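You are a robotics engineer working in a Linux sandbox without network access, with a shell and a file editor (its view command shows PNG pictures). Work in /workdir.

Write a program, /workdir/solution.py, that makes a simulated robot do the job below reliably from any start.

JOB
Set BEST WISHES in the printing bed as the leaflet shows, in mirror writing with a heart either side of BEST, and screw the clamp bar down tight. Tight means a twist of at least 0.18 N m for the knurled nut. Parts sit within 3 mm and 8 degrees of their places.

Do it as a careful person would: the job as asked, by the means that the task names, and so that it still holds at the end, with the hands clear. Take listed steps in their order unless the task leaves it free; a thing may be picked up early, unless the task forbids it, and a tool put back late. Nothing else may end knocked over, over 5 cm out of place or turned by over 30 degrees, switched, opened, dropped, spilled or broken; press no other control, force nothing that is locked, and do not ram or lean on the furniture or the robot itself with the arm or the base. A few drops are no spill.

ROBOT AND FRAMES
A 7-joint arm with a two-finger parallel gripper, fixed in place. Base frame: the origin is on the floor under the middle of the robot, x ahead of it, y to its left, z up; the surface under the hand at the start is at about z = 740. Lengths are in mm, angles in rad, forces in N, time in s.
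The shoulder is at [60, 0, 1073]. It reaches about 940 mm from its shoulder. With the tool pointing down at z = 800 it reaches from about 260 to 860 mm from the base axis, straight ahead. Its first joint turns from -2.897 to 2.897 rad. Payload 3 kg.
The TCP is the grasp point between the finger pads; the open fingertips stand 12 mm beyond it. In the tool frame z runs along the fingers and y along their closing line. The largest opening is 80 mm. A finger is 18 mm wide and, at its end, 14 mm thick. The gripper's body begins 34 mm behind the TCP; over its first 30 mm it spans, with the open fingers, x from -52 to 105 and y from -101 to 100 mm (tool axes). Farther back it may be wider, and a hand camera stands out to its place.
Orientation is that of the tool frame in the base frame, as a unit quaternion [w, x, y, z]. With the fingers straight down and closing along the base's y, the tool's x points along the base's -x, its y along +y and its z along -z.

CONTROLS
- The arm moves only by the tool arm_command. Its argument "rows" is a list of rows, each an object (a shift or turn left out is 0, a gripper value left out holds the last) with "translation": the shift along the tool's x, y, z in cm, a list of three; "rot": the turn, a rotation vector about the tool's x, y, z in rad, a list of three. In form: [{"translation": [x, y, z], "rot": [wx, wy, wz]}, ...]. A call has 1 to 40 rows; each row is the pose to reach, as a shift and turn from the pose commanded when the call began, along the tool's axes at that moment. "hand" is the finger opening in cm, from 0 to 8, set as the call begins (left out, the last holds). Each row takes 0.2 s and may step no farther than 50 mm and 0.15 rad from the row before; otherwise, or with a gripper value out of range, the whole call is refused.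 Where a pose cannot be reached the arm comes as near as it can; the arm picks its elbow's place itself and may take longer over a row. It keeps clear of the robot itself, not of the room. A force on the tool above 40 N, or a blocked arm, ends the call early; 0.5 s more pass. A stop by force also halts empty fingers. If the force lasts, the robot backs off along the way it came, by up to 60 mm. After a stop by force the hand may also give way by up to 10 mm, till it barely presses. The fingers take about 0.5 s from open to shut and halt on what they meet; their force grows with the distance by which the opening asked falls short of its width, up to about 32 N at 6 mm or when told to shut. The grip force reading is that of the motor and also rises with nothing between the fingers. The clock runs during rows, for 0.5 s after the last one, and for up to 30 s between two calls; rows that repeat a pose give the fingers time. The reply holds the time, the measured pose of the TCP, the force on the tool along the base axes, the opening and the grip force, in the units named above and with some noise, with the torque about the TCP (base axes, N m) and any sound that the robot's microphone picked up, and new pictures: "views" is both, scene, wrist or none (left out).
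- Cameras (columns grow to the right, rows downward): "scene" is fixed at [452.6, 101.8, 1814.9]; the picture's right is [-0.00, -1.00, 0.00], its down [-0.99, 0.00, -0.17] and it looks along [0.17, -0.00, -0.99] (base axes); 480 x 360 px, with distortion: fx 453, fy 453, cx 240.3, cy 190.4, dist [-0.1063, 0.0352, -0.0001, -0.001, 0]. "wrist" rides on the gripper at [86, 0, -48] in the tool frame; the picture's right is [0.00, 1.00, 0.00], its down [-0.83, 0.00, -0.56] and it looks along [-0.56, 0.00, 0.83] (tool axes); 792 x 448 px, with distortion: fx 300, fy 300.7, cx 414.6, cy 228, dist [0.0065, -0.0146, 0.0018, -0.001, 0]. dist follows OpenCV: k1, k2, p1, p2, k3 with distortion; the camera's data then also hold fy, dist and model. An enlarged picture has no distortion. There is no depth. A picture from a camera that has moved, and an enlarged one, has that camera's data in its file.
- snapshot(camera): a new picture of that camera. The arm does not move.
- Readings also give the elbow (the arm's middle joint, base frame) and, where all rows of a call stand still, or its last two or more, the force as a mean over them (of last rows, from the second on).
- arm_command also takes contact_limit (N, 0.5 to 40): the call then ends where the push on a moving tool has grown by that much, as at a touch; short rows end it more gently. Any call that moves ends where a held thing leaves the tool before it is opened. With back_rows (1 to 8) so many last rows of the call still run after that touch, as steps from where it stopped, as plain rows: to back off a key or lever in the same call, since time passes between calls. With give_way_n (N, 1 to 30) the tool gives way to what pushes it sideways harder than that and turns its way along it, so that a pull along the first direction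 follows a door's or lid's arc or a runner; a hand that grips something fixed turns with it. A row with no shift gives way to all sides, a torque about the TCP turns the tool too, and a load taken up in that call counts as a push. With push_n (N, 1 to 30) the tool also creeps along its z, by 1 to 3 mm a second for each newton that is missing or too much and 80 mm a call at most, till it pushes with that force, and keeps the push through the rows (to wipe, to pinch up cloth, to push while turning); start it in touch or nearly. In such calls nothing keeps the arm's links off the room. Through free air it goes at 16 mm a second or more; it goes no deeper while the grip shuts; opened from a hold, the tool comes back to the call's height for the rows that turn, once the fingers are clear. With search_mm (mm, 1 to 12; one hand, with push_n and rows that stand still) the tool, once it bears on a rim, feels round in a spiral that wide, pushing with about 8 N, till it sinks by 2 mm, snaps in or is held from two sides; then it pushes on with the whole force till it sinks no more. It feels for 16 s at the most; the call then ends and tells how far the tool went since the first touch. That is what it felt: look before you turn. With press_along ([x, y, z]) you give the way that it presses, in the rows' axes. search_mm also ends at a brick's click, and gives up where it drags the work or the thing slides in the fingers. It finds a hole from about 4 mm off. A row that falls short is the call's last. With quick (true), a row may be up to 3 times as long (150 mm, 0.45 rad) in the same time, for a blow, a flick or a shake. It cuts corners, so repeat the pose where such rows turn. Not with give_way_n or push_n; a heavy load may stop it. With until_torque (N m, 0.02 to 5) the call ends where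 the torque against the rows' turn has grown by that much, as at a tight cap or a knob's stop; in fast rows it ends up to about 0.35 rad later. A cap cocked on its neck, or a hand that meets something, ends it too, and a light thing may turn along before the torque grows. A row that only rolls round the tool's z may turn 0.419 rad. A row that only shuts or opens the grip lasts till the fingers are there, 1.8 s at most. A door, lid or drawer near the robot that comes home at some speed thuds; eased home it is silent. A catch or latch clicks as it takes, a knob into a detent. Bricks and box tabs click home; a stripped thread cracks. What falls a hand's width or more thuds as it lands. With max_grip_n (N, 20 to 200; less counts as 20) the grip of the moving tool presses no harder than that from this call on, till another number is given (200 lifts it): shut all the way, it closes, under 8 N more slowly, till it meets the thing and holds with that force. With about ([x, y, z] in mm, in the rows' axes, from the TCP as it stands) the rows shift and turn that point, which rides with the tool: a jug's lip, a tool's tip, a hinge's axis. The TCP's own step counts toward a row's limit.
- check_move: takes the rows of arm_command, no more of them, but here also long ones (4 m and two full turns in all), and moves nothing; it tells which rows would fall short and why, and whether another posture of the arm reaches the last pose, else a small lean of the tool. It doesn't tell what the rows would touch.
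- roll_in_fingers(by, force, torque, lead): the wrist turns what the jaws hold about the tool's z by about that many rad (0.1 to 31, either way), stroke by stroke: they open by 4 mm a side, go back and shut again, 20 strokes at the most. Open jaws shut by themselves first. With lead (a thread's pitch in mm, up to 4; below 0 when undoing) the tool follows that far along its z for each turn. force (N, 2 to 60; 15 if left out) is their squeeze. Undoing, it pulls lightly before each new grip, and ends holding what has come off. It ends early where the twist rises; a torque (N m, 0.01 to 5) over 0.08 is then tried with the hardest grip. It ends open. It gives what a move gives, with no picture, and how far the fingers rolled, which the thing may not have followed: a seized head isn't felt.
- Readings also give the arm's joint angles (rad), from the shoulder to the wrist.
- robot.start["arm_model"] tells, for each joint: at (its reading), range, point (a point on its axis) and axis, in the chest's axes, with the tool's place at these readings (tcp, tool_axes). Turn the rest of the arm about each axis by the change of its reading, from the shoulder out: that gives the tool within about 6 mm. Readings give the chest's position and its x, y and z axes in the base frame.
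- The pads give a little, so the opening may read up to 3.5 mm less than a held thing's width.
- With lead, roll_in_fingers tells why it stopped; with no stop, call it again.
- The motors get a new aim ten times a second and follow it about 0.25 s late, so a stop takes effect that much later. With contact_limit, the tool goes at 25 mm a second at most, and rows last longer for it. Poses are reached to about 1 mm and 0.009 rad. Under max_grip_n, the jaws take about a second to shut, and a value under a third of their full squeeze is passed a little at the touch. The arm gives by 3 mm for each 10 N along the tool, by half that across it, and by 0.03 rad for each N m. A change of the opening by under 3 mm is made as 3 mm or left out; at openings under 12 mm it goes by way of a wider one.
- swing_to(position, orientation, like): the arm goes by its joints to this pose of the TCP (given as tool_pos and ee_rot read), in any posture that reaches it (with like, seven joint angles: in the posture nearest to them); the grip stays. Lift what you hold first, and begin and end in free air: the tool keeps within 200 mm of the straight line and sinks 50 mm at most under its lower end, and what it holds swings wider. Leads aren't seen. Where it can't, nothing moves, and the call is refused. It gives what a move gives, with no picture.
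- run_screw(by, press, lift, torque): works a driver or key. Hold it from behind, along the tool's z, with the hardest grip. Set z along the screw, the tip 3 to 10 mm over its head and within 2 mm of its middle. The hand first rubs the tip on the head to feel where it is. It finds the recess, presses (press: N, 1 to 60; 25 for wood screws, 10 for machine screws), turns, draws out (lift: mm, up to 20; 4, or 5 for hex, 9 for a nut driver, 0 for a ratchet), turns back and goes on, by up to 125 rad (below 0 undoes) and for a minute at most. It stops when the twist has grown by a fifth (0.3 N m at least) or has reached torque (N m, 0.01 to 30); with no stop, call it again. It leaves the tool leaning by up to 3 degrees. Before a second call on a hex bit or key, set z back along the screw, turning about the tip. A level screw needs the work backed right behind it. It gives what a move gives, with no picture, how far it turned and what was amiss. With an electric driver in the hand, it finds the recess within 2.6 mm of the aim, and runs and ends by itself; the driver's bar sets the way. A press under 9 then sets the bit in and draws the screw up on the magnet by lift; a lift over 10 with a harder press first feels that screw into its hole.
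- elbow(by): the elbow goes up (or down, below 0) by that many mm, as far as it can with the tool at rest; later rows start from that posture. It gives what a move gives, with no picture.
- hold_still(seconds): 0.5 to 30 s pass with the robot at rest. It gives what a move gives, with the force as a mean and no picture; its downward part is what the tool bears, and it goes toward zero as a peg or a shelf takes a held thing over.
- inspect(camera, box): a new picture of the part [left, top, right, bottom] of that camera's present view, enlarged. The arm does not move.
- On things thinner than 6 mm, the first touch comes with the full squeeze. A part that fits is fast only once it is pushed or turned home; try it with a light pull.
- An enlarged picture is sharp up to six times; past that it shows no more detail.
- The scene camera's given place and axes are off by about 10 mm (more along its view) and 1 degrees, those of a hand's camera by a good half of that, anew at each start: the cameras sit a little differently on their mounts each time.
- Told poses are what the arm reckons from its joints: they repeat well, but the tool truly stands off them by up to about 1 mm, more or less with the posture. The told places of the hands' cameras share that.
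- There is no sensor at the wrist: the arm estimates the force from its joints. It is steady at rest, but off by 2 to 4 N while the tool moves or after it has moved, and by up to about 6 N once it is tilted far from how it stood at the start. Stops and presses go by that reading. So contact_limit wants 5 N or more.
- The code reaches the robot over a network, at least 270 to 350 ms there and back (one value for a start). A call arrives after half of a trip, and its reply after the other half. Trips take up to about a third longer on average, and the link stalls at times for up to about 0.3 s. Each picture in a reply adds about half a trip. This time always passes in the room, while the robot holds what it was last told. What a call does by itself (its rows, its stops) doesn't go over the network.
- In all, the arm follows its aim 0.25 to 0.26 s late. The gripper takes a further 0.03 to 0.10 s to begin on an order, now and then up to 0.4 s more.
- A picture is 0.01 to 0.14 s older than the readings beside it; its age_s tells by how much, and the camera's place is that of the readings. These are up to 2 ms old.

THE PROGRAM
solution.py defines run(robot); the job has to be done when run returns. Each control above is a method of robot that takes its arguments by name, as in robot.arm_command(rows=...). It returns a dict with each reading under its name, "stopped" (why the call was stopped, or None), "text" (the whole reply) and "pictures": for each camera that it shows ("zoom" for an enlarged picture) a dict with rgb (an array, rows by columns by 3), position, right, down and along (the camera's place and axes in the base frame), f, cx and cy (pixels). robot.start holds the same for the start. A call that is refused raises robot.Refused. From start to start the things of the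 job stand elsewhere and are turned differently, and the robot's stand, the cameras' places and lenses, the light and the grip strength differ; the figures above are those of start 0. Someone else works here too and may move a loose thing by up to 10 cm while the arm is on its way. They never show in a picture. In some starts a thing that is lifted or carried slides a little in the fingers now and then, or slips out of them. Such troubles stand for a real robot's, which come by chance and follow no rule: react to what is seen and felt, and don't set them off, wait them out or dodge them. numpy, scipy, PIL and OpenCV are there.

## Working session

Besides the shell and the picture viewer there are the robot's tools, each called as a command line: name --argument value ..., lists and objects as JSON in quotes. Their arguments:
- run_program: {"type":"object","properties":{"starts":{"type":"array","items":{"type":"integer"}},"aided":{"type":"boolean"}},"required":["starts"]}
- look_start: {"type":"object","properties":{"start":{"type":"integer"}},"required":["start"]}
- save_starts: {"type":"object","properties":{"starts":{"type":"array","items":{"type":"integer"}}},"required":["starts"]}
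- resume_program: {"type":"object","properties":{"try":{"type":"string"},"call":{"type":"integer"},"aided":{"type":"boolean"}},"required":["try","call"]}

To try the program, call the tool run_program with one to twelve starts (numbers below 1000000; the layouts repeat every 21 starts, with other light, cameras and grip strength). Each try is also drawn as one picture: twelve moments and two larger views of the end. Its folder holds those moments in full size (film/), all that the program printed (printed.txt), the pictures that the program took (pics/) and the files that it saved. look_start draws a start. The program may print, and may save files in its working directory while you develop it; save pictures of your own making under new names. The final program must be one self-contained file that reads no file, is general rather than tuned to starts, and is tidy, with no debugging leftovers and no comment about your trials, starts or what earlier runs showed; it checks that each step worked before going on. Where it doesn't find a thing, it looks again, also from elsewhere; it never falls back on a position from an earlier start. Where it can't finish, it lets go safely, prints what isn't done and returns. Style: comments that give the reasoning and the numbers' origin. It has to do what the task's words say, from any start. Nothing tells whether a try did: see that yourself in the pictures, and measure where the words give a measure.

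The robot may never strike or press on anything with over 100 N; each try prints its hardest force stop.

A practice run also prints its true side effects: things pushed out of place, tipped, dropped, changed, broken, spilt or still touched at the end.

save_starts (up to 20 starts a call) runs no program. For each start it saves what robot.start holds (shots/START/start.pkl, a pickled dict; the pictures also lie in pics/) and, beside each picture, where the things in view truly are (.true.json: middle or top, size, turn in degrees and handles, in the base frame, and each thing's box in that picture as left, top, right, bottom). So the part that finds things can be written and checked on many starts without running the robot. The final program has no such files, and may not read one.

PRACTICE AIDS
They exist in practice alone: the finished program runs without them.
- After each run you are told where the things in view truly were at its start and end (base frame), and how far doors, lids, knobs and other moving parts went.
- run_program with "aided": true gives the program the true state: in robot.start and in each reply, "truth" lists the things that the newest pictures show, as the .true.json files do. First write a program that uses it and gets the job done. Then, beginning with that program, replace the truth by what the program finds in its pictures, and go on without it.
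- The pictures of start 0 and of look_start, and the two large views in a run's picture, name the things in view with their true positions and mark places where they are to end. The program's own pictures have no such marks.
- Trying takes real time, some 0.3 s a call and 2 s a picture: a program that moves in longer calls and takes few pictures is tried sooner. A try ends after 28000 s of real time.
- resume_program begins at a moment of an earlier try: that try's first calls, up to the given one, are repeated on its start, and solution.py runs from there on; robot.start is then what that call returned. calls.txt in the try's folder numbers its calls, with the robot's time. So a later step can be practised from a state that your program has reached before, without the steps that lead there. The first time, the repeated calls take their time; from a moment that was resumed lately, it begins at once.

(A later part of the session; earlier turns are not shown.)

```bash
cd /workdir && cat src/f_plan.py
```

```text
# ---------------------------------------------------------------------------
# Planning: how to grip a part, where to set it down, and the way there.
# ---------------------------------------------------------------------------

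MOST_LEAN = 1.1     # rad from upright; beyond it the hand's body meets the table
HOVER = 42.0        # this far above its seat, a block is 10 mm over the seated ones

STANDING, LYING = [np.eye(3)], [turn(Y * side * math.pi / 2) for side in (1, -1)]

# hold is the tool's pose in the part's frame; opening is the gap at which the fingers come and
# go; a part can be set in the bed only with a final grip. A pinch has no width of its own.
Grip = collections.namedtuple("Grip", "hold width opening cost final")
Target = collections.namedtuple("Target", "frame cost rest")    # let go at frame, it ends at rest
WIDER = 10.0        # on the mat the fingers open this much more, so that a part can settle


def grips_across(closing, anchor, width, cost, depths, final, asides=(0,), spare=9.0):
    """Grips that close along an axis through the anchor, from all round that axis. The TCP stays
    depth short of the anchor and so much aside of it; short and straight is best."""
    first = X if abs(closing[2]) > 0.5 else -Z
    for side, step, depth, aside in itertools.product((1, -1), range(48), depths, asides):
        along = turn(closing * step * math.pi / 24) @ first
        axes = np.c_[np.cross(side * closing, along), side * closing, along]
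        yield Grip(pose(anchor - depth * along + aside * axes[:, 0], axes), width, width + spare,
                   cost + 0.05 * depth + 0.08 * abs(aside), final(step, depth, aside))


@functools.cache
def grips_of(shape):
    """The grips in which only the pads touch the part, and with 50 mm² or more."""
    if shape is BLOCK:
        # Closing axis, height, width, cost. In the bed, only the printed sides lie free.
        kinds = ((Y, 21.5, 18, 0), (X, 21.5, 16, 0.3), (Y, 5, 26, 1.2), (Z, 16, 32, 1.5))
        grips = [grip for axis, height, width, cost in kinds
                 for grip in grips_across(axis, Z * height, width, cost, (3.5, 7, 10.5, 14),
                                          lambda *_: cost == 0, (-8, -4, 0, 4, 8))]
    elif shape is NUT:      # it is screwed about the tool's z, so that has to be its axis
        grips = [grip for k in range(12)
                 for grip in grips_across(level(k * math.pi / 12), Z * 9, 26.2, 0, (5.5, 8.5, 11),
                                          lambda step, depth, _: step == 0 and depth < 6)]
    else:                   # between the rows, the fingers can open by 2.3 mm a side
        grips = grips_across(Y, Z * 12, 11.3, 0, (6.8, 10, 13),
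                             lambda _, depth, aside: depth < 7 and not aside,
                             (-40, -20, 0, 20, 40), spare=4.7)
    hand = functools.cache(lambda gap: hand_shape(gap, NOMINAL_CAMERA))
    pad = grid(np.arange(-8, 9, 2), [0], np.arange(-7, 12, 2))     # a point for each 4 mm²
    least = 1.5 if shape is BAR else 2.4    # the bar's plate lies 1.8 mm under the fingertips
    return [grip for grip in grips
            if hand(grip.width + 5).distance(carry(inverse(grip.hold), shape.wire)).min() > least
            and np.sum(shape.distance(carry(grip.hold, pad + Y * (grip.width / 2 - 1))) < 0) > 12]


def pinches(part):
    """Grips about level across a part as it lies, whichever way it is turned. They hold it in no
    known pose, but well enough to fetch it out of a corner: both pads meet it near its widest,
    3 mm or more from their rims."""
    grips, points = [], carry(part.frame, part.shape.wire) - part.middle
    yaws = heading(part.frame[:3, 1]) + np.arange(24) * math.pi / 12
    for yaw, lean, skew in grid(yaws, span(-0.75, 0.75, 0.0625), (0, -0.13, 0.13)):
        axes = turn(Z * yaw) @ turn(X * skew) @ turn(Y * lean) @ DOWN
        x, y, z = (points @ axes).T
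        askew = math.acos(min(abs(axes[:, 1] @ part.frame[:3, :3]).max(), 1))
        for depth, aside in grid((7, 10.5, 13.5), (-4, 0, 4)) if np.ptp(y) < 60 else ():
            met = y[(abs(x - aside) < 6) & (z + depth < 9)]
            if len(met) and np.ptp(met) > np.ptp(y) - 4:
                tool = pose(part.middle + axes @ (aside, (y.min() + y.max()) / 2, -depth), axes)
                cost = 0.08 * (depth + abs(aside)) + 3 * askew
                grips.append(Grip(inverse(part.frame) @ tool, None, np.ptp(y) + 7, cost, False))
    return grips


def least_room(grip):
    """The mm that the open fingers need beside other things. A pinch is the last resort."""
    return 2.0 if grip.width else 0.2


def leans(tools):
    return np.arccos(np.clip(-tools[..., 2, 2], -1, 1))


def above(tool, height=HOVER):
    """The pose from which the tool comes down: as upright a way as runs along the pads."""
    return shifted(tool, height * unit(Z - tool[2, 1] * tool[:3, 1]))


class Planner:
    """Judges poses and ways of the hand against what is known of the table."""

    def __init__(self, chain, world, camera):
        self.chain, self.world = chain, world
        self.hand = functools.cache(lambda gap: hand_shape(gap, camera))
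        self.whim, self.dice = 0.0, np.random.default_rng(0)    # chance costs, to get out of a rut

    def gauge(self, *but):
        """A function that tells how much room the hand has at a pose, in mm, leaving some parts
        out. A load is given as points in the tool's frame."""
        world, points = self.world, self.world.obstacles(*but)
        broad = [(part.solid, inverse(part.frame)) for part in world.parts
                 if part.shape in (BED, BAR) and part not in but]

        def room(tool, gap, load=np.zeros((0, 3))):
            hand = self.hand(round(gap))
            corners = carry(tool, hand.corners)
            # The floor's height is sure, so 1 mm over it is worth 3 mm beside anything else.
            rooms = [3 * (corners[:, 2] - world.floor(corners)).min() - 3]
            if rooms[0] > 0:
                near = carry(inverse(tool), points)
                near = near[(abs(near[:, :2]) < 135).all(axis=1) & (near[:, 2] < 40)]
                rooms += [hand.distance(near).min(initial=30),
                          world.from_walls(carry(tool, np.vstack([hand.wire, load])))]
                rooms += [solid.distance(carry(back, corners)).min() for solid, back in broad]
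            return min(rooms)

        return room

    def links_clear(self, joints):
        """Whether the forearm and the wrist, as balls of 70 mm radius, keep off the room."""
        points = self.chain.forward(joints)[1]
        balls = np.stack([(points[:, 3] + points[:, 4]) / 2, points[:, 4]], axis=1)
        return np.array([min(self.world.from_walls(ball), ball[:, 2].min() - MAT_TOP) > 70
                         for ball in balls])

    def efforts(self, room, tools, gaps, least=2.0):
        """A cost for each pose: tight room and joints near their ends add to it; inf: can't be."""
        rooms = np.array([room(tool, gap) for tool, gap in zip(tools, gaps)])
        costs = np.where(rooms < least, np.inf, 0.2 * np.maximum(7 - rooms, 0))
        free = np.isfinite(costs)
        if free.any():
            joints, strains = self.chain.solve(np.asarray(tools)[free])
            costs[free] += np.where(self.links_clear(joints), strains, np.inf)
        return costs

    def moves(self, part, source, grips, targets):
        """Yields (grip, target) for taking the part from source (None: it is in the hand) to each
        of the targets that it can get to, the easiest first. There are many pairs, so they are
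        tested only as they come up."""
        if not grips or not targets:
            return
        room, holds = self.gauge(part), np.array([grip.hold for grip in grips])
        gaps = np.array([grip.opening for grip in grips])
        ends = np.array([target.frame for target in targets])[None] @ holds[:, None]
        costs = np.where(leans(ends) < MOST_LEAN, 1.5 * leans(ends) ** 2, np.inf)
        costs += np.add.outer([grip.cost for grip in grips], [target.cost for target in targets])
        costs += self.whim * np.add.outer(*map(self.dice.random, costs.shape))
        if source is not None:
            starts = source @ holds
            likely = np.isfinite(costs).any(axis=1) & (leans(starts) < MOST_LEAN)
            costs[~likely] = np.inf
            least = least_room(grips[0])
            costs[likely] += (1.5 * leans(starts[likely]) ** 2
                              + self.efforts(room, starts[likely], gaps[likely], least))[:, None]
            alike = np.einsum("gab,gtab->gt", starts[:, :3, :3], ends[..., :3, :3])
            costs -= 0.03 * alike       # of equal moves, the one that turns least
        order = np.argsort(costs, axis=None)[:min(np.isfinite(costs).sum(), 4000)]
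        ready, done = [], set()
        for first in range(0, len(order) + 64, 64):
            chunk = np.unravel_index(order[first:first + 64], costs.shape)
            while ready and ready[0][0] <= costs[chunk].min(initial=np.inf):
                _, g, t = heapq.heappop(ready)
                if t not in done:
                    done.add(t)
                    yield grips[g], targets[t]
            opened = gaps[chunk[0]] + (0 if targets[0].rest is None else WIDER)
            totals = costs[chunk] + self.efforts(room, ends[chunk], opened, least=0.8)
            for total, g, t in zip(totals, *chunk):
                if np.isfinite(total) and room(ends[g, t], (grips[g].width or gaps[g]) - 1) > 0.5:
                    heapq.heappush(ready, (total, g, t))

    def free_spots(self, part):
        """Three places on the mat, with costs: best with 80 mm of room round them, and 490 to
        670 mm from the base, where the arm can lean the hand most ways."""
        world = self.world
        spots = carry(world.mat, grid(span(-390, 390, 20), span(-135, 135, 20), [0]))
        points = world.on_mat(part)[::4]
        room = np.linalg.norm(spots[:, None, :2] - points[:, :2], axis=2).min(axis=1)
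        costs = (np.maximum(80 - room, 0) / 30 + np.linalg.norm(spots - part.middle, axis=1) / 2000
                 + np.maximum(abs(np.linalg.norm(spots[:, :2], axis=1) - 580) - 90, 0) / 100)
        for _ in range(3):
            best = costs.argmin()
            yield spots[best], costs[best]
            costs[np.linalg.norm(spots - spots[best], axis=1) < 90] = np.inf

    def stops(self, part, rests):
        """Targets on the mat at which the part can be let go in one of these attitudes and gripped
        anew. A block rights itself from 0.76 rad about its x and 0.53 about its y (its foot's half
        width over the height of its centre of mass), so it may be let go at half of that."""
        points, targets, tilts = self.world.on_mat(part), [], [0 * X]
        if part.shape is BLOCK and rests is STANDING:
            tilts += [side * tilt for side in (-1, 1)
                      for tilt in (0.2 * X, 0.4 * X, 0.14 * Y, 0.28 * Y)]

        def set_down(spot, axes):
            frame = centred(part.shape, spot, axes)
            return shifted(frame, Z * (MAT_TOP - carry(frame, part.shape.corners)[:, 2].min()))

        for spot, cost in self.free_spots(part):
            near = points[np.linalg.norm(points - spot, axis=1) < 140]
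            for axes, k in itertools.product(rests, range(12)):
                axes = turn(Z * k * math.pi / 6) @ axes
                rest = set_down(spot, axes)
                if part.solid.distance(carry(inverse(rest), near)).min(initial=99) > 12:
                    targets += [Target(set_down(spot, axes @ turn(tilt)),
                                       cost + 2 * np.linalg.norm(tilt), rest) for tilt in tilts]
        return targets

    def first_move(self, part, source, goals, grips, later, stops=(STANDING, LYING)):
        """The first (grip, target) toward the goals, or None: straight there, or else by a stop
        on the mat in the first of these attitudes, or by a stop in the next one before that.
        After a stop, the later grips are used."""
        for move in self.moves(part, source, [grip for grip in grips if grip.final], goals):
            return move
        for count, rests in enumerate(stops):
            moves = self.moves(part, source, grips, self.stops(part, rests))
            for grip, target in itertools.islice(moves, 8):
                if self.first_move(part, target.rest, goals, later, later, stops[:count]):
                    return grip, target
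        return None

    def plan(self, part, goals, boldness, direct):
        """The first move of a part toward the goals; unless direct, it ends on the mat. At boldness
        0 the hand is to be nearly upright in the bed; at 1 it may lean there; at 2 the fingers come
        only 2.5 mm off the part; at 3 a pinch takes it to a free place as it lies."""
        grips = [grip._replace(final=grip.final and (boldness > 0 or leans(grip.hold) < 0.45))
                 for grip in grips_of(part.shape)]
        if boldness < 3:
            firsts = [grip._replace(final=grip.final and direct,
                                    opening=min(grip.opening, grip.width + (9, 9, 5)[boldness]))
                      for grip in grips]
            return self.first_move(part, part.frame, goals, firsts, grips)
        moves = self.moves(part, part.frame, pinches(part), self.stops(part, [part.frame[:3, :3]]))
        return next((move for move in itertools.islice(moves, 12)
                     if self.first_move(part, move[1].rest, goals, grips, grips)), None)

    def way_out(self, part, azimuth):
        """For a part that no grip fits: a pose of the shut fingers beside it, and the push from there
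        that brings it most into the open; or None. The ways tried are spread from that azimuth."""
        world, room, wire = self.world, self.gauge(part), carry(part.frame, part.solid.wire)
        points, lengths, found = world.on_mat(part), np.arange(0, 61, 5), []
        points = points[(points[:, 2] > wire[:, 2].min() + 2)
                        & (np.linalg.norm(points - part.middle, axis=1) < 110)]
        for angle in azimuth + np.arange(16) * math.pi / 8:
            way, crowds = level(angle), []
            for mm in lengths:
                near = part.solid.distance(carry(inverse(part.frame), points - mm * way))
                near = np.r_[near, [world.from_walls(wire + mm * way) + 3] * 30]
                if mm and near.min() < -3:      # it may well be nudged aside by less
                    break
                crowds.append(np.maximum(22 - near, 0).sum() / 100 + mm / 30)
            push, frame = lengths[np.argmin(crowds)] * way, upright(part.middle, angle)
            x, y, z = carry(inverse(frame), wire).T
            for depth, aside, quarter in grid((3, 6, 12), (-20, -14, 0, 14, 20), range(4)):
                # The two fingertips measure 18 by 28 mm; 3 mm of that are to meet the part.
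                (long, wide), tip = np.roll((9, 14), int(quarter)), z.max() - depth
                if push.any() and ((abs(y - aside) < wide - 3) & (z > tip + 2)).any():
                    back = x[(abs(y - aside) < wide + 2) & (z > tip - 2)].min() - long - 2
                    tool = frame @ downward((back, aside, tip + 12), quarter * math.pi / 2)
                    found.append((min(crowds) + abs(aside) / 10 - depth / 6, tool, push))
        for _, tool, push in sorted(found, key=lambda entry: entry[0]):
            tools = [shifted(tool, share * push) for share in (0, 0.5, 1)]
            if np.isfinite(self.efforts(room, tools, [0] * 3, least=0.5)).all():
                return tool, push
        return None

    def hardship(self, bed):
        """How awkward a bed at that pose is: the upright hand has to reach the far corner pockets
        and the studs, and to turn right round over the studs, best 12 mm clear of the leaflet."""
        def hands(place, count):
            return [bed @ downward(place, 2 * math.pi * k / count) for k in range(count)]

        corners = [hands((side * 2.5 * PITCH, ROW, 33), 2) for side in (-1, 1)]
        studs = [hands((side * STUD, 0, 37), 12) for side in (-1, 1)]
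        room = min(self.world.from_walls(carry(tool, self.hand(40).wire))
                   for tools in corners + studs for tool in tools)
        strains = self.chain.solve([*corners[0], *corners[1], *studs[0][::6], *studs[1][::6]])[1]
        strain = strains.reshape(4, 2).min(axis=1).max()
        return max(strain, (12 - room) / 10) if room > 1 else np.inf

    def better_place(self, bed):
        """A handier pose to which the bed can slide on the mat, or None. It stays well within the
        5 cm and 30 degrees that the task allows."""
        world, found = self.world, []
        points = world.on_mat(bed, *world.seated)
        for x, y, angle in grid(range(-30, 31, 15), range(-40, 11, 10), (-0.2, 0, 0.2)):
            step, distance = np.r_[world.mat[:3, :3] @ (x, y, 0), 0, 0, angle], math.hypot(x, y)
            halfway, goal = nudged(bed.frame, step / 2), nudged(bed.frame, step)
            room = min(BED.distance(carry(inverse(frame), points)).min(initial=9)
                       for frame in (halfway, goal))
            if distance < 43 and room > 4 and world.off_mat(carry(goal, BED.corners)).max() < 0:
                found.append((self.hardship(goal) + distance / 50 + 2 * abs(angle), goal))
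        cost, frame = min(found, key=lambda entry: entry[0], default=(np.inf, None))
        return frame if cost < self.hardship(bed.frame) else None

    def route(self, start, joints, goal, gap, load=None):
        """Poses a row apart from start to goal, over all that lies about; or None. The tool turns
        as it would if the joints went straight to their ends, which keeps them in range. Its place
        goes straight, or on a bow toward the robot where reach or the leaflet ask for that."""
        ends, strains = self.chain.solve([goal])
        if not np.isfinite(strains[0]):
            return None
        part, hold = load or (None, None)
        held = carry(inverse(hold), part.solid.corners) if load else np.zeros((0, 3))
        room, body = self.gauge(part), np.vstack([self.hand(round(gap)).corners, held])
        least = min(10, room(start, gap, held) - 1, room(goal, gap, held) - 1)
        safe = self.world.obstacles(part)[:, 2].max() + 10
        count = 3 + int(max(abs(ends[0] - joints).max() / 0.12, apart(start, goal)[0] / 40))
        tools = self.chain.forward(np.linspace(joints, ends[0], count))[0]
        tools[0], tools[-1] = start, goal
        for bow, lift in sorted(itertools.product((0, 50, 120, 220), (0, 70, 180)), key=sum):
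            way = []
            for share, tool in zip(np.linspace(0, 1, count), tools):
                place = start[:3, 3] + share * (goal - start)[:3, 3]
                place -= bow * math.sin(math.pi * share) ** 0.7 * level(heading(place))
                place[2] = max(place[2], safe + lift - (body @ tool[2, :3]).min())
                way.append(pose(place, tool[:3, :3]))
            path = through([start, *way, goal])
            if all(room(tool, gap, held) > least for tool in path):
                postures = self.chain.follow(joints, path)
                if postures is not None and self.links_clear(postures).all():
                    return path
        return None
```

```bash
cd /workdir && cat src/h_job.py
```

```text
# ---------------------------------------------------------------------------
# The job.
# ---------------------------------------------------------------------------

# The leaflet's rows from above, left to right as seen from the robot; the glyphs' tops point away.
FAR_ROW = ("heart", "T", "S", "E", "B", "heart")
NEAR_ROW = ("S", "E", "H", "S", "I", "W")
NUT_ON, NUT_HOME = STUD_TOP - 2, SPACER_TOP + 5     # a nut sinks 2 mm before its thread takes
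NUT_WIDTH, NUT_GAP = 26.2, 35.0
TOUCH = 7           # N; the force reading wanders by up to 4 N on the move
# Tight is 0.18 N m. The arm's estimate of a twist on the move may be 0.12 too high, so a nut is
# snug at 0.3 and is drawn on from there; the pads slip on it at about 0.45.
SNUG, FIRM = 0.3, 0.5


def fills(gap, width):
    """Whether the shut fingers' gap is that of a thing so wide: the pads give by up to 3.5 mm."""
    return width - 3.6 < gap < width + 1.5


class Seat:
    """Where a part belongs in the bed's frame, in each of the turns that look alike."""

    def __init__(self, name, place):
        count = {"H": 2, "I": 2, "bar": 2, "nut": 12}.get(name, 1)
        self.name = name
        self.frames = [upright(place, 2 * math.pi * k / count) for k in range(count)]

    def nearest(self, frame):
        return min(self.frames, key=lambda own: apart(own, frame)[1])


class Job(Looker):
    """The leaflet's steps: the far row, the near row, the bar and the nuts."""

    def __init__(self, robot):
        super().__init__(robot)
        # Mirror writing reads from right to left.
        rows = [[Seat(name, ((2.5 - k) * PITCH, y, PLATE)) for k, name in enumerate(reversed(row))]
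                for row, y in ((FAR_ROW, ROW), (NEAR_ROW, -ROW))]
        self.studs = [Seat("nut", (x, 0, NUT_HOME)) for x in (STUD, -STUD)]
        self.steps = [*rows, [Seat("bar", (0, 0, SPACER_TOP))], self.studs]
        self.dragged = None     # where the bed was left after it had been pulled nearer
        self.setbacks = 0       # since the last step forward

    def open_steps(self):
        filled = [part.seat for part in self.world.seated]
        steps = [[seat for seat in step if seat not in filled] for step in self.steps]
        return [step for step in steps if step]

    def open_seats(self):
        return [seat for step in self.open_steps() for seat in step]

    def work(self):
        """Goes on till all shows seated, or eight setbacks running have brought it no further."""
        lost = True
        for _ in range(100):        # 15 parts, and far more second tries than they ever need
            seated = len(self.world.seated)
            try:
                if lost:
                    self.take_stock((0, 0.5, -0.5)[self.setbacks % 3])
                    lost = False
                self.planner.whim = max(self.setbacks - 2, 0)
                if self.open_steps():
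                    self.advance(self.open_steps()[0])
                elif self.check_seats():
                    return
                if len(self.world.seated) != seated:
                    self.setbacks = 0
            # A fit to a picture that shows next to nothing may fail in its numbers, too.
            except (Setback, self.robot.Refused, ValueError, IndexError, cv2.error) as setback:
                print(f"Setback: {setback}")
                isinstance(setback, Setback) or print(__import__("traceback").format_exc())  #DEV
                self.setbacks, lost = self.setbacks + 1, True
                if self.setbacks > 7:
                    return

    def take_stock(self, turned):
        """Forgets the loose parts and finds all anew, looking from a side turned by that angle."""
        self.free_hand()
        if not self.bed:
            self.get_bearings()
        self.world.parts = [self.bed] + self.world.seated
        self.check_seats()
        self.survey(turned, [seat.name for seat in self.open_seats()])
        for seat in self.open_seats():
            for part in self.world.named(seat.name):
                if part.shape is not NUT and self.is_home(part.frame, seat):
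                    part.seat = seat

    def is_home(self, frame, seat):
        """Within the task's 3 mm and 8 degrees, less what a fit may be off."""
        frame = inverse(self.bed.frame) @ frame
        distance, angle = apart(frame, seat.nearest(frame))
        return distance < 2.5 and (frame[2, 2] > 0.99 if seat.name == "nut" else angle < 0.12)

    def home_of(self, part, seat):
        """The pose in a seat that is nearest to the part's own."""
        return self.bed.frame @ seat.nearest(inverse(self.bed.frame) @ part.frame)

    def shows_home(self, view, part, seat):
        """Whether the picture shows the right part right down in its seat, the right way round."""
        view = view.but(self.world.covers(part))
        frame = fit([view], part.shape, self.home_of(part, seat), 1.5, loose((1, 1, 0.5), 0.02))
        score, seen = judge([view], part.shape, frame, trust=0.3)
        # Its neighbours hide much of it, so it may score less than a part that stands free.
        good = score > 0.3 and seen.name in (seat.name, None) and self.is_home(seen.frame, seat)
        note("   home %s %.2f" % (seen.name, score), (inverse(self.home_of(part, seat)) @ seen.frame)[:3, 3], np.array(getattr(seen, "dbg", [0] * 4))[1:4] * 100, "" if good else "NOT HOME") if not good or not part.seat else None  #DEV
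        return good

    def check_seats(self):
        """Looks whether all that was seated still is. What shows amiss twice no longer counts, till
        it shows home again: a fallen part may have hidden it or pressed it over."""
        view = self.locate_bed()
        for part in self.amiss:
            if part.seat in self.open_seats():
                part.frame = self.home_of(part, part.seat)
                self.world.parts.append(part)
        amiss = [part for part in self.world.seated if not self.shows_home(view, part, part.seat)]
        if amiss:
            view = self.look(carry(self.bed.frame, BED.corners), 250, self.ahead + 1.2, 0.2, 0.25)
            self.follow_bed(view, self.bed.frame, 3)
            amiss = [part for part in amiss if not self.shows_home(view, part, part.seat)]
            self.world.parts = [part for part in self.world.parts if part not in amiss]
        self.check_studs(view.but(self.world.covers(self.bed)))
        self.amiss = amiss
        return not amiss

    def check_studs(self, view):
        """Takes note of nuts that sit on a stud, at any height, and haven't been drawn tight."""
        for seat in self.studs:
            if seat in self.open_seats():
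                home, known = self.bed.frame @ seat.frames[0], loose((0.5, 0.5, 2), 0.03)
                frames = [fit([view], NUT, shifted(home, Z * rise), 2, known)
                          for rise in range(-4, 9, 3)]
                score, nut = best_of([view], NUT, frames)
                note("   stud %.2f" % score, nut.middle)  #DEV
                if score > 0.5:     # a bare spacer is a light disc, too
                    self.world.parts.append(nut)

    # --- choosing what to do next ---

    def goals(self, seat):
        lift = Z * (NUT_ON - NUT_HOME) * (seat.name == "nut")
        return [Target(shifted(self.bed.frame @ frame, lift), 0, None) for frame in seat.frames]

    def stud_under(self, part):
        """The seat of the stud on which a nut sits, or None."""
        for seat in self.studs if part.shape is NUT else ():
            x, y, z = (inverse(self.bed.frame @ seat.frames[0]) @ part.frame)[:3, 3]
            if math.hypot(x, y) < 4 and -4 < z < STUD_TOP - NUT_HOME + 2:
                return seat
        return None

    def movable(self, name):
        """The loose parts of that name. A pull on a nut on its stud, or on anything under a nut or
        under the bar, could lift the bed."""
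        world, over = self.world, {"nut": (), "bar": ("nut",)}.get(name, ("nut", "bar"))
        if any(part.name in over and (part.seat or self.stud_under(part)) for part in world.parts):
            return []
        return [part for part in world.named(name) if not self.stud_under(part)]

    def advance(self, seats):
        """Makes one move toward filling one of the seats."""
        world, planner = self.world, self.planner
        if self.clear_bed():
            return
        for nut in world.named("nut"):
            if self.stud_under(nut) in seats:
                return self.grip_on_stud(nut, self.stud_under(nut))
        self.make_room()
        wanted = [(seat, part) for seat in seats for part in self.movable(seat.name)]
        # A block whose glyph is hidden may be a missing one; set upright, it can be read.
        wanted += [(seat, part) for seat in seats for part in self.movable(None)
                   if seat.name in GLYPHS and not world.named(seat.name)]
        names = " or ".join(seat.name for seat in seats)
        if not wanted:
            raise Setback(f"no {names} can be found")
        if self.fetch(wanted, direct=True):
            return
        # A part that is needed later may be in the way. The spare blocks have to stay put.
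        later = {part for seat in self.open_seats() for part in self.movable(seat.name)}
        places = [part.middle for _, part in wanted]
        places += [self.goals(seat)[0].frame[:3, 3] for seat in seats]
        for part in later:
            if any(0 < math.dist(part.middle, place) < 45 + part.shape.radius for place in places):
                stops = planner.stops(part, STANDING)
                for move in planner.moves(part, part.frame, grips_of(part.shape), stops):
                    return self.move(part, *move, None)
        self.shove(wanted[0][1])
        raise Setback(f"no {names} can be gripped")

    def fetch(self, wanted, direct):
        """Makes the least bold move of any part toward its seat; tells whether there was one.
        A pinch may fail over and over, so it takes turns with a shove."""
        steps = 3 if self.setbacks in (2, 4, 6) else 4
        for boldness, (seat, part) in itertools.product(range(steps), wanted):
            move = self.planner.plan(part, self.goals(seat), boldness, direct)
            if move:
                self.move(part, *move, seat)
                return True
        return False

    def clear_bed(self):
        """Takes the highest of the parts that have fallen on the bed to the mat, as others may lie
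        under it or lean on it. Tells whether there was one."""
        seats = {seat.name: seat for step in self.steps for seat in step}
        fallen = [part for name in (*seats, None) for part in self.movable(name)
                  if self.over_bed(part.middle)]
        if fallen:
            part = max(fallen, key=lambda part: part.corners[:, 2].max())
            if not self.fetch([(seats[part.name or "heart"], part)], direct=False):
                self.shove(part)
                raise Setback(f"the {part.name or 'block'} on the bed can't be gripped")
            if not self.over_bed(part.middle):
                self.take_stock(0)
        return bool(fallen)

    def shove(self, part):
        """Pushes a part out of a corner with the shut fingers, too gently to move the bed."""
        arm, found = self.arm, self.planner.way_out(part, heading(self.bed.frame[:3, 0]))
        if found:
            tool, push = found
            note("shove", part.name, part.middle, tool[:3, 3] - part.middle, push)  #DEV
            self.travel(above(tool), 0)
            if self.lower(tool) < 2:
                self.go(between(arm.aim, shifted(arm.aim, push), 3), contact_limit=TOUCH)
            self.let_go(None)

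    def make_room(self):
        """Slides the bed a little, once, if it lies too far off or too near the leaflet. The grip
        is across the rails of its near row, which the bar would cover."""
        bed, planner, arm = self.bed, self.planner, self.arm
        covered = any(part.shape is BAR for part in self.world.seated)
        dragged = self.dragged is not None and apart(self.dragged, bed.frame)[0] < 15
        if covered or dragged or planner.hardship(bed.frame) < 0.75:
            return
        goal = planner.better_place(bed)
        if goal is None:
            return
        grips = [Grip(downward((0, -ROW, PLATE + 13.5), angle), 38.9, 47.9, 0, False)
                 for angle in (0, math.pi)]
        for grip, _ in planner.moves(bed, bed.frame, grips, [Target(goal, 0, goal)]):
            note("drag", (inverse(bed.frame) @ goal)[:3, 3])  #DEV
            self.travel(above(bed.frame @ grip.hold), grip.opening)
            if not self.follow_bed(self.picture(bed.corners), bed.frame, 3):
                raise Setback("the bed has moved")
            self.clasp(bed.frame @ grip.hold, grip)
            way = between(arm.aim, goal @ inverse(bed.frame) @ arm.aim, 4, 0.02)
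            self.go(way, contact_limit=25)      # it slides at about 9 N
            self.world.shift(bed, arm.tool @ inverse(grip.hold))
            self.let_go(grip.opening)
            self.locate_bed()
            self.dragged = bed.frame
            return

    # --- taking and setting down ---

    def lower(self, goal, slow=6.0):
        """Comes down to a pose, the last mm slowly, till it touches. Gives the mm left."""
        near = above(goal, min(slow, self.arm.aim[2, 3] - goal[2, 3]))
        self.go(between(self.arm.aim, near) + between(near, goal, 2), contact_limit=TOUCH)
        return self.arm.tool[2, 3] - goal[2, 3]

    def clasp(self, tool, grip):
        """Comes down round a thing from above it, and shuts the fingers on it."""
        arm = self.arm
        self.go(between(arm.aim, above(tool, HOVER - 4)))
        if self.lower(tool) > 2.5:
            raise Setback("the fingers met something on their way down")
        self.go([arm.aim], 0)
        note("   clasp", self.arm.gap, difference(self.arm.tool, tool)[:3])  #DEV
        if not (fills(arm.gap, grip.width) if grip.width else 8 < arm.gap < grip.opening - 4):
            raise Setback(f"the fingers shut to a gap of {arm.gap} mm")

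    def open_fingers(self, gap):
        """A stop by force halts the fingers wherever they are, so they are told again."""
        for _ in range(3):
            if not self.go([self.arm.aim], gap):
                return

    def let_go(self, gap):
        self.load = None
        self.open_fingers(gap)
        self.go(between(self.arm.aim, above(self.arm.aim), 14))

    def glance_round(self, view, place):
        """Takes note of what has come to stand near a place since the survey."""
        self.notice(view, self.world.unexplained_near(view, place, 70, 75))

    def confirm(self, part, grip):
        """Hovers over a part, and fits and reads it afresh; tells if the grip still suits."""
        world, planner, shape = self.world, self.planner, part.shape
        hover = above(part.frame @ grip.hold)
        points = np.vstack([part.corners, around(part.middle, 45)])
        guesses = [nudged(part.frame, (0, 0, 0, 0, 0, mm / shape.radius))
                   for mm in ([0] if shape is NUT else range(-5, 6))]
        self.travel(hover, grip.opening)
        view = self.picture(points)
        views = [view.but(world.covers(part))]
        frame = search(views[0], shape, guesses, 8, 0.7, -Z)[0][1]
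        score, seen = judge(views, shape, world.refit(views, shape, frame, 2), trust=0.1)
        if score < 0.5:         # from so near, a part scores more unless something hides it
            note("   doubtful %.2f" % score)  #DEV
            views = [other.but(world.covers(part)) for other in self.look_round(points, 215)]
            frame = search_space(views, shape, guesses, 8, 1)[0][1]
            score, seen = judge(views, shape, world.refit(views, shape, frame, 2), trust=0.1)
            self.travel(hover, grip.opening)
        note("   hover %s %.2f" % (seen.name, score), seen.middle - part.middle, "%.1f deg" % np.degrees(apart(seen.frame, part.frame)[1]), np.array(getattr(seen, "dbg", [0] * 4))[1:4] * 100)  #DEV
        if score < SEEN:
            self.mistakes.append(part.middle)
            raise Setback(f"the {part.name or 'block'} isn't where it was")
        if shape is NUT:        # its turn doesn't show, and doesn't matter
            back = turn_vector(inverse(seen.frame) @ part.frame)[2]
            seen.frame = seen.frame @ upright(0 * Z, back)
        same = seen.name in (part.name, None) and apart(seen.frame, part.frame)[1] < 0.4
        part.name, part.frame = seen.name or part.name, seen.frame
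        self.glance_round(view, part.middle)
        tool, least = part.frame @ grip.hold, least_room(grip) - 1      # two fits differ by 1 mm
        effort = planner.efforts(planner.gauge(part), [tool], [grip.opening], least)
        return same and np.isfinite(effort[0])

    def move(self, part, grip, target, seat):
        """Takes a part to its seat, or to a stop on the mat."""
        note("move", part.name, part.middle, "w%s/%.0f" % (grip.width, grip.opening), grip.hold[:3, 3], "lean %.0f>%.0f" % tuple(np.degrees(leans(np.array([part.frame, target.frame]) @ grip.hold))), "seat" if target.rest is None else "stop", "t=%.0f" % self.arm.reply["clock"])  #DEV
        if not self.confirm(part, grip):
            return
        if target.rest is None and part.name != seat.name:
            raise Setback("a block can't be read")
        self.clasp(part.frame @ grip.hold, grip)
        # The pads square and centre the part; along them, it is where the hand's error left it.
        error = inverse(part.frame @ grip.hold) @ self.arm.tool
        hold = grip.hold @ pose(error[:3, 3] * (1, 0, 1), turn(Y * turn_vector(error)[1]))
        self.load, self.grip = part, grip._replace(hold=hold)
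        if self.go(between(self.arm.aim, above(self.arm.aim), 7)):
            raise Setback(f"the {part.name} can't be lifted")
        if target.rest is None:
            self.set_in(seat, inverse(self.bed.frame) @ target.frame)
        else:
            self.set_aside(target)

    def study_load(self):
        """Fits the part in the fingers, and tells whether it shows. It can have slid only along the
        pads and turned only about their closing line. Such a pose has to show better than the one
        that it was taken in, and the more so the more it is turned: a turn that hides a shaded
        face gains up to 0.5 a rad by that alone."""
        part, shape = self.load, self.load.shape
        view = self.picture(np.vstack([part.corners, around(part.middle, 22)]))
        tool, held = self.arm.tool, inverse(self.grip.hold)

        def rated(frame, reach, shift, swing):
            known = loose((shift, 0.3, shift), (0.005, swing, 0.005), tool[:3, :3])
            frame = fit([view], shape, frame, reach, known)
            return judge([view], shape, frame)[0], frame

        def merit(entry):
            return entry[0] - 0.7 * apart(entry[1], part.frame)[1]

        slides = [pose((x, 0, z), turn(Y * swing / shape.radius))
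                  for x, z, swing in grid((-4, 0, 4), (0, 4, 8), (-10, -5, 0, 5, 10))]
        kept = rated(part.frame, 1.5, 0.5, 0.02)
        slid = max((rated(tool @ slide @ held, 3, 4, 0.15) for slide in slides), key=merit)
        score, frame = slid if merit(slid) > merit(kept) + 0.04 else kept
        note("   load", *[x for s, f in (kept, slid) for d in [difference(f, part.frame)] for x in ("%.2f" % s, d[:3] @ tool[:3, :3], "%.1f |" % np.degrees(d[3:] @ tool[:3, 1]))], self.arm.gap, "SLID" if frame is slid[1] else "")  #DEV
        if score > SEEN:
            part.frame, self.grip = frame, self.grip._replace(hold=inverse(frame) @ tool)
        return score > SEEN

    def can_reach(self, frame):
        """Whether the load can be brought to that pose, and let go of there."""
        room, tool = self.planner.gauge(self.load), frame @ self.grip.hold
        gaps = self.arm.gap, self.grip.opening
        return np.isfinite(self.planner.efforts(room, [tool, tool], gaps, least=0)).all()

    def any_stop(self):
        """A target on the mat for the load as it is held, upright if that can be; or None."""
        part, planner = self.load, self.planner
        others = planner.stops(part, LYING + [part.frame[:3, :3]])
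        stops = planner.stops(part, STANDING)
        stops += [stop._replace(cost=stop.cost + 3) for stop in others]
        return next(planner.moves(part, None, [self.grip], stops), (None, None))[1]

    def set_aside(self, target=None):
        """Sets the load down on the mat: at the target if that can still be, or else anywhere."""
        part = self.load
        for _ in range(3):
            target = target or self.any_stop()
            if target is None:
                break
            self.travel(above(target.frame @ self.grip.hold))
            if self.grip.width:
                self.study_load()
            place = target.frame[:3, 3]
            self.glance_round(self.picture(around(place, 60)), place)
            near = carry(inverse(target.rest), self.world.obstacles(part))
            if self.can_reach(target.frame) and part.solid.distance(near).min() > -1:
                self.lower(shifted(target.frame @ self.grip.hold, -0.3 * Z), 10)
                self.let_go(self.grip.opening + WIDER)
                part.frame = target.rest
                return
            target = None
        raise Setback(f"there is no place to set the {part.name} down")

    def feel_in(self):
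        """Presses lightly on a rim and feels round for the way in. Tells whether it found one."""
        down = list(-self.arm.tool[2, :3])
        reply = self.robot.arm_command(rows=[{}] * 3, push_n=8, search_mm=3, press_along=down)
        note("   feel", reply["tool_pos"], reply["force"], (reply["stopped"] or "")[:60])  #DEV
        return self.arm.restart(reply)["stopped"] is not None

    def insert(self, goal, sure):
        """Lowers the load from above into its place, and tells whether it got there to within
        3.5 mm: the tool's true height is off by up to 1 mm both here and where the part was taken.
        Unless the load's height in the fingers is sure, its way in is felt for in any case."""
        arm, name = self.arm, self.load.name
        entry = {"bar": STUD_TOP - SPACER_TOP, "nut": 2}.get(name, 10)  # where it may meet a rim
        self.go(between(arm.aim, above(goal, HOVER - 4)))
        if self.lower(above(goal, entry + 4), 4) >= 2:
            return False
        # The joints stick a little; the miss stays the same on the rest of the way down.
        miss = difference(above(goal, entry + 4), arm.tool)[:3] * (1, 1, 0)
        self.lower(shifted(goal, miss - 2 * Z), entry + 6)
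        note("   lowered miss", miss[:3], "short %.1f" % (self.arm.tool - goal)[2, 3], self.arm.reply["force"])  #DEV
        sunk = sure and (arm.tool - goal)[2, 3] < min(0.8 * entry, 3.5) or self.feel_in()
        return sunk and (arm.tool - goal)[2, 3] < 3.5

    def set_in(self, seat, place):
        """Brings the load over its place in the bed, sees both from there, and lowers it."""
        part, bed, taken = self.load, self.bed, self.grip.hold
        for _ in range(4):
            self.travel(above(bed.frame @ place @ self.grip.hold))
            if not self.study_load():
                break
            if not self.follow_bed(self.picture(bed.corners), bed.frame, 3):
                self.locate_bed()
                continue
            if not self.can_reach(bed.frame @ place):
                return self.set_aside()
            goal = bed.frame @ place @ self.grip.hold
            # How far a nut has slid in the fingers is less sure than its rim is high.
            if self.insert(goal, part.shape is not NUT or apart(taken, self.grip.hold)[0] < 1.8):
                return self.screw(part, seat) if part.shape is NUT else self.release(part, seat)
            self.go(between(self.arm.aim, above(goal), 10))
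        raise Setback(f"the {part.name} won't go into its place")

    def release(self, part, seat, gap=None):
        """Lets go of a part in its seat, and looks whether it is home."""
        self.let_go(gap or self.grip.opening)
        view = self.picture(np.vstack([part.corners, self.bed.corners]))
        if not (self.follow_bed(view, self.bed.frame, 3) and self.shows_home(view, part, seat)):
            if not self.shows_home(self.locate_bed(), part, seat):
                raise Setback(f"the {part.name} isn't home")
        part.seat, part.frame = seat, self.home_of(part, seat)

    # --- the nuts ---

    def grip_on_stud(self, nut, seat):
        """Takes hold of a nut that already sits on its stud, and screws it down."""
        x, y, _ = (self.bed.frame @ seat.frames[0])[:3, 3]
        nut.frame = upright((x, y, nut.frame[2, 3]), 0)
        grips = [grip for grip in grips_of(NUT) if grip.final]
        for grip, _ in self.planner.moves(nut, nut.frame, grips, [Target(nut.frame, 0, None)]):
            self.confirm(nut, grip)
            self.clasp(upright(nut.frame[:3, 3], 0) @ grip.hold, grip)
            return self.screw(nut, seat)
        raise Setback("the nut on its stud can't be reached")

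    def twist(self, torque):
        """Turns the gripped nut along its thread (M6, 1 mm a turn), till the last joint ends or the
        torque is met. Gives the angle at which it was met, or inf."""
        arm, first = self.arm, self.arm.joints[6]
        angles = span(0, max(arm.chain.high[6] - first, 0), 0.13)
        path = [arm.aim @ upright(Z * angle / (2 * math.pi), angle) for angle in angles]
        stop = self.go(path, until_torque=torque)
        note("   twist", torque, "%.1f" % (arm.joints[6] - first), bool(stop), arm.tool[:3, 3], arm.gap, "%.2f" % arm.joints[2])  #DEV
        return arm.joints[6] - first if "torque" in (stop or "") else math.inf

    def grip_anew(self, place):
        """Opens, rolls back as far as the last joint goes, and shuts again, upright at a place."""
        arm = self.arm
        self.open_fingers(NUT_GAP)
        angles = span(0, arm.joints[6] - arm.chain.low[6], 0.4)     # a rolling row may turn 0.419
        self.go([arm.aim @ upright(0 * Z, -angle) for angle in angles])
        self.go(between(arm.aim, downward(place, heading(-arm.aim[:3, 0])), 3))
        self.go([arm.aim], 0)

    def screw(self, nut, seat):
        """Runs the nut down stroke by stroke with the hardest grip. The first nut tips the bar,
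        whose other end rises by 2 mm, so the twist may grow slowly: a nut counts as tight once it
        has been snug from the start, and drawn on from there, in three strokes running."""
        arm, self.load, drawn = self.arm, None, 0
        # At this height the pads span the nut wherever it is, and clear the bar's raised end.
        place = np.r_[arm.aim[:2, 3], self.bed.frame[2, 3] + NUT_HOME + 17.5]
        for count in range(24):
            if count:
                self.grip_anew(place)
            if not fills(arm.gap, NUT_WIDTH):
                raise Setback("the nut isn't between the fingers")
            snug_at = self.twist(SNUG)
            if snug_at < math.inf:
                self.twist(FIRM)
            drawn = drawn + 1 if snug_at < 1.5 else 0
            if drawn >= 3 and count >= 11:      # the thread takes 41 rad, or up to ten strokes
                nut.frame = self.bed.frame @ seat.frames[0]
                return self.release(nut, seat, NUT_GAP)
        raise Setback("the nut doesn't draw tight")

    def free_hand(self):
        """After a setback: sets down what is held, or opens the fingers a little, and rises."""
        arm = self.arm
        if self.load:
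            try:
                self.go(between(arm.aim, above(arm.aim, 20), 10))
                return self.set_aside()
            except Setback:
                pass
        if self.load:       # no good place: it is set down on whatever is below
            self.lower(shifted(arm.aim, Z * (MAT_TOP - self.load.corners[:, 2].min())), 20)
        if arm.tool[2, 3] < MAT_TOP + 110:
            gripping = arm.reply["gripper_force"] > 5 and arm.gap > 3
            self.let_go(min(arm.gap + 6, WIDE) if gripping else None)


def run(robot):
    job = Job(robot)
    try:
        job.work()
    finally:
        try:
            job.free_hand()
        except (Setback, robot.Refused) as setback:
            print(f"The hand couldn't be freed: {setback}")
    if job.open_seats():
        print("Not done:", ", ".join(seat.name for seat in job.open_seats()))
    else:
        print("The type is set and the clamp bar is screwed down.")
```

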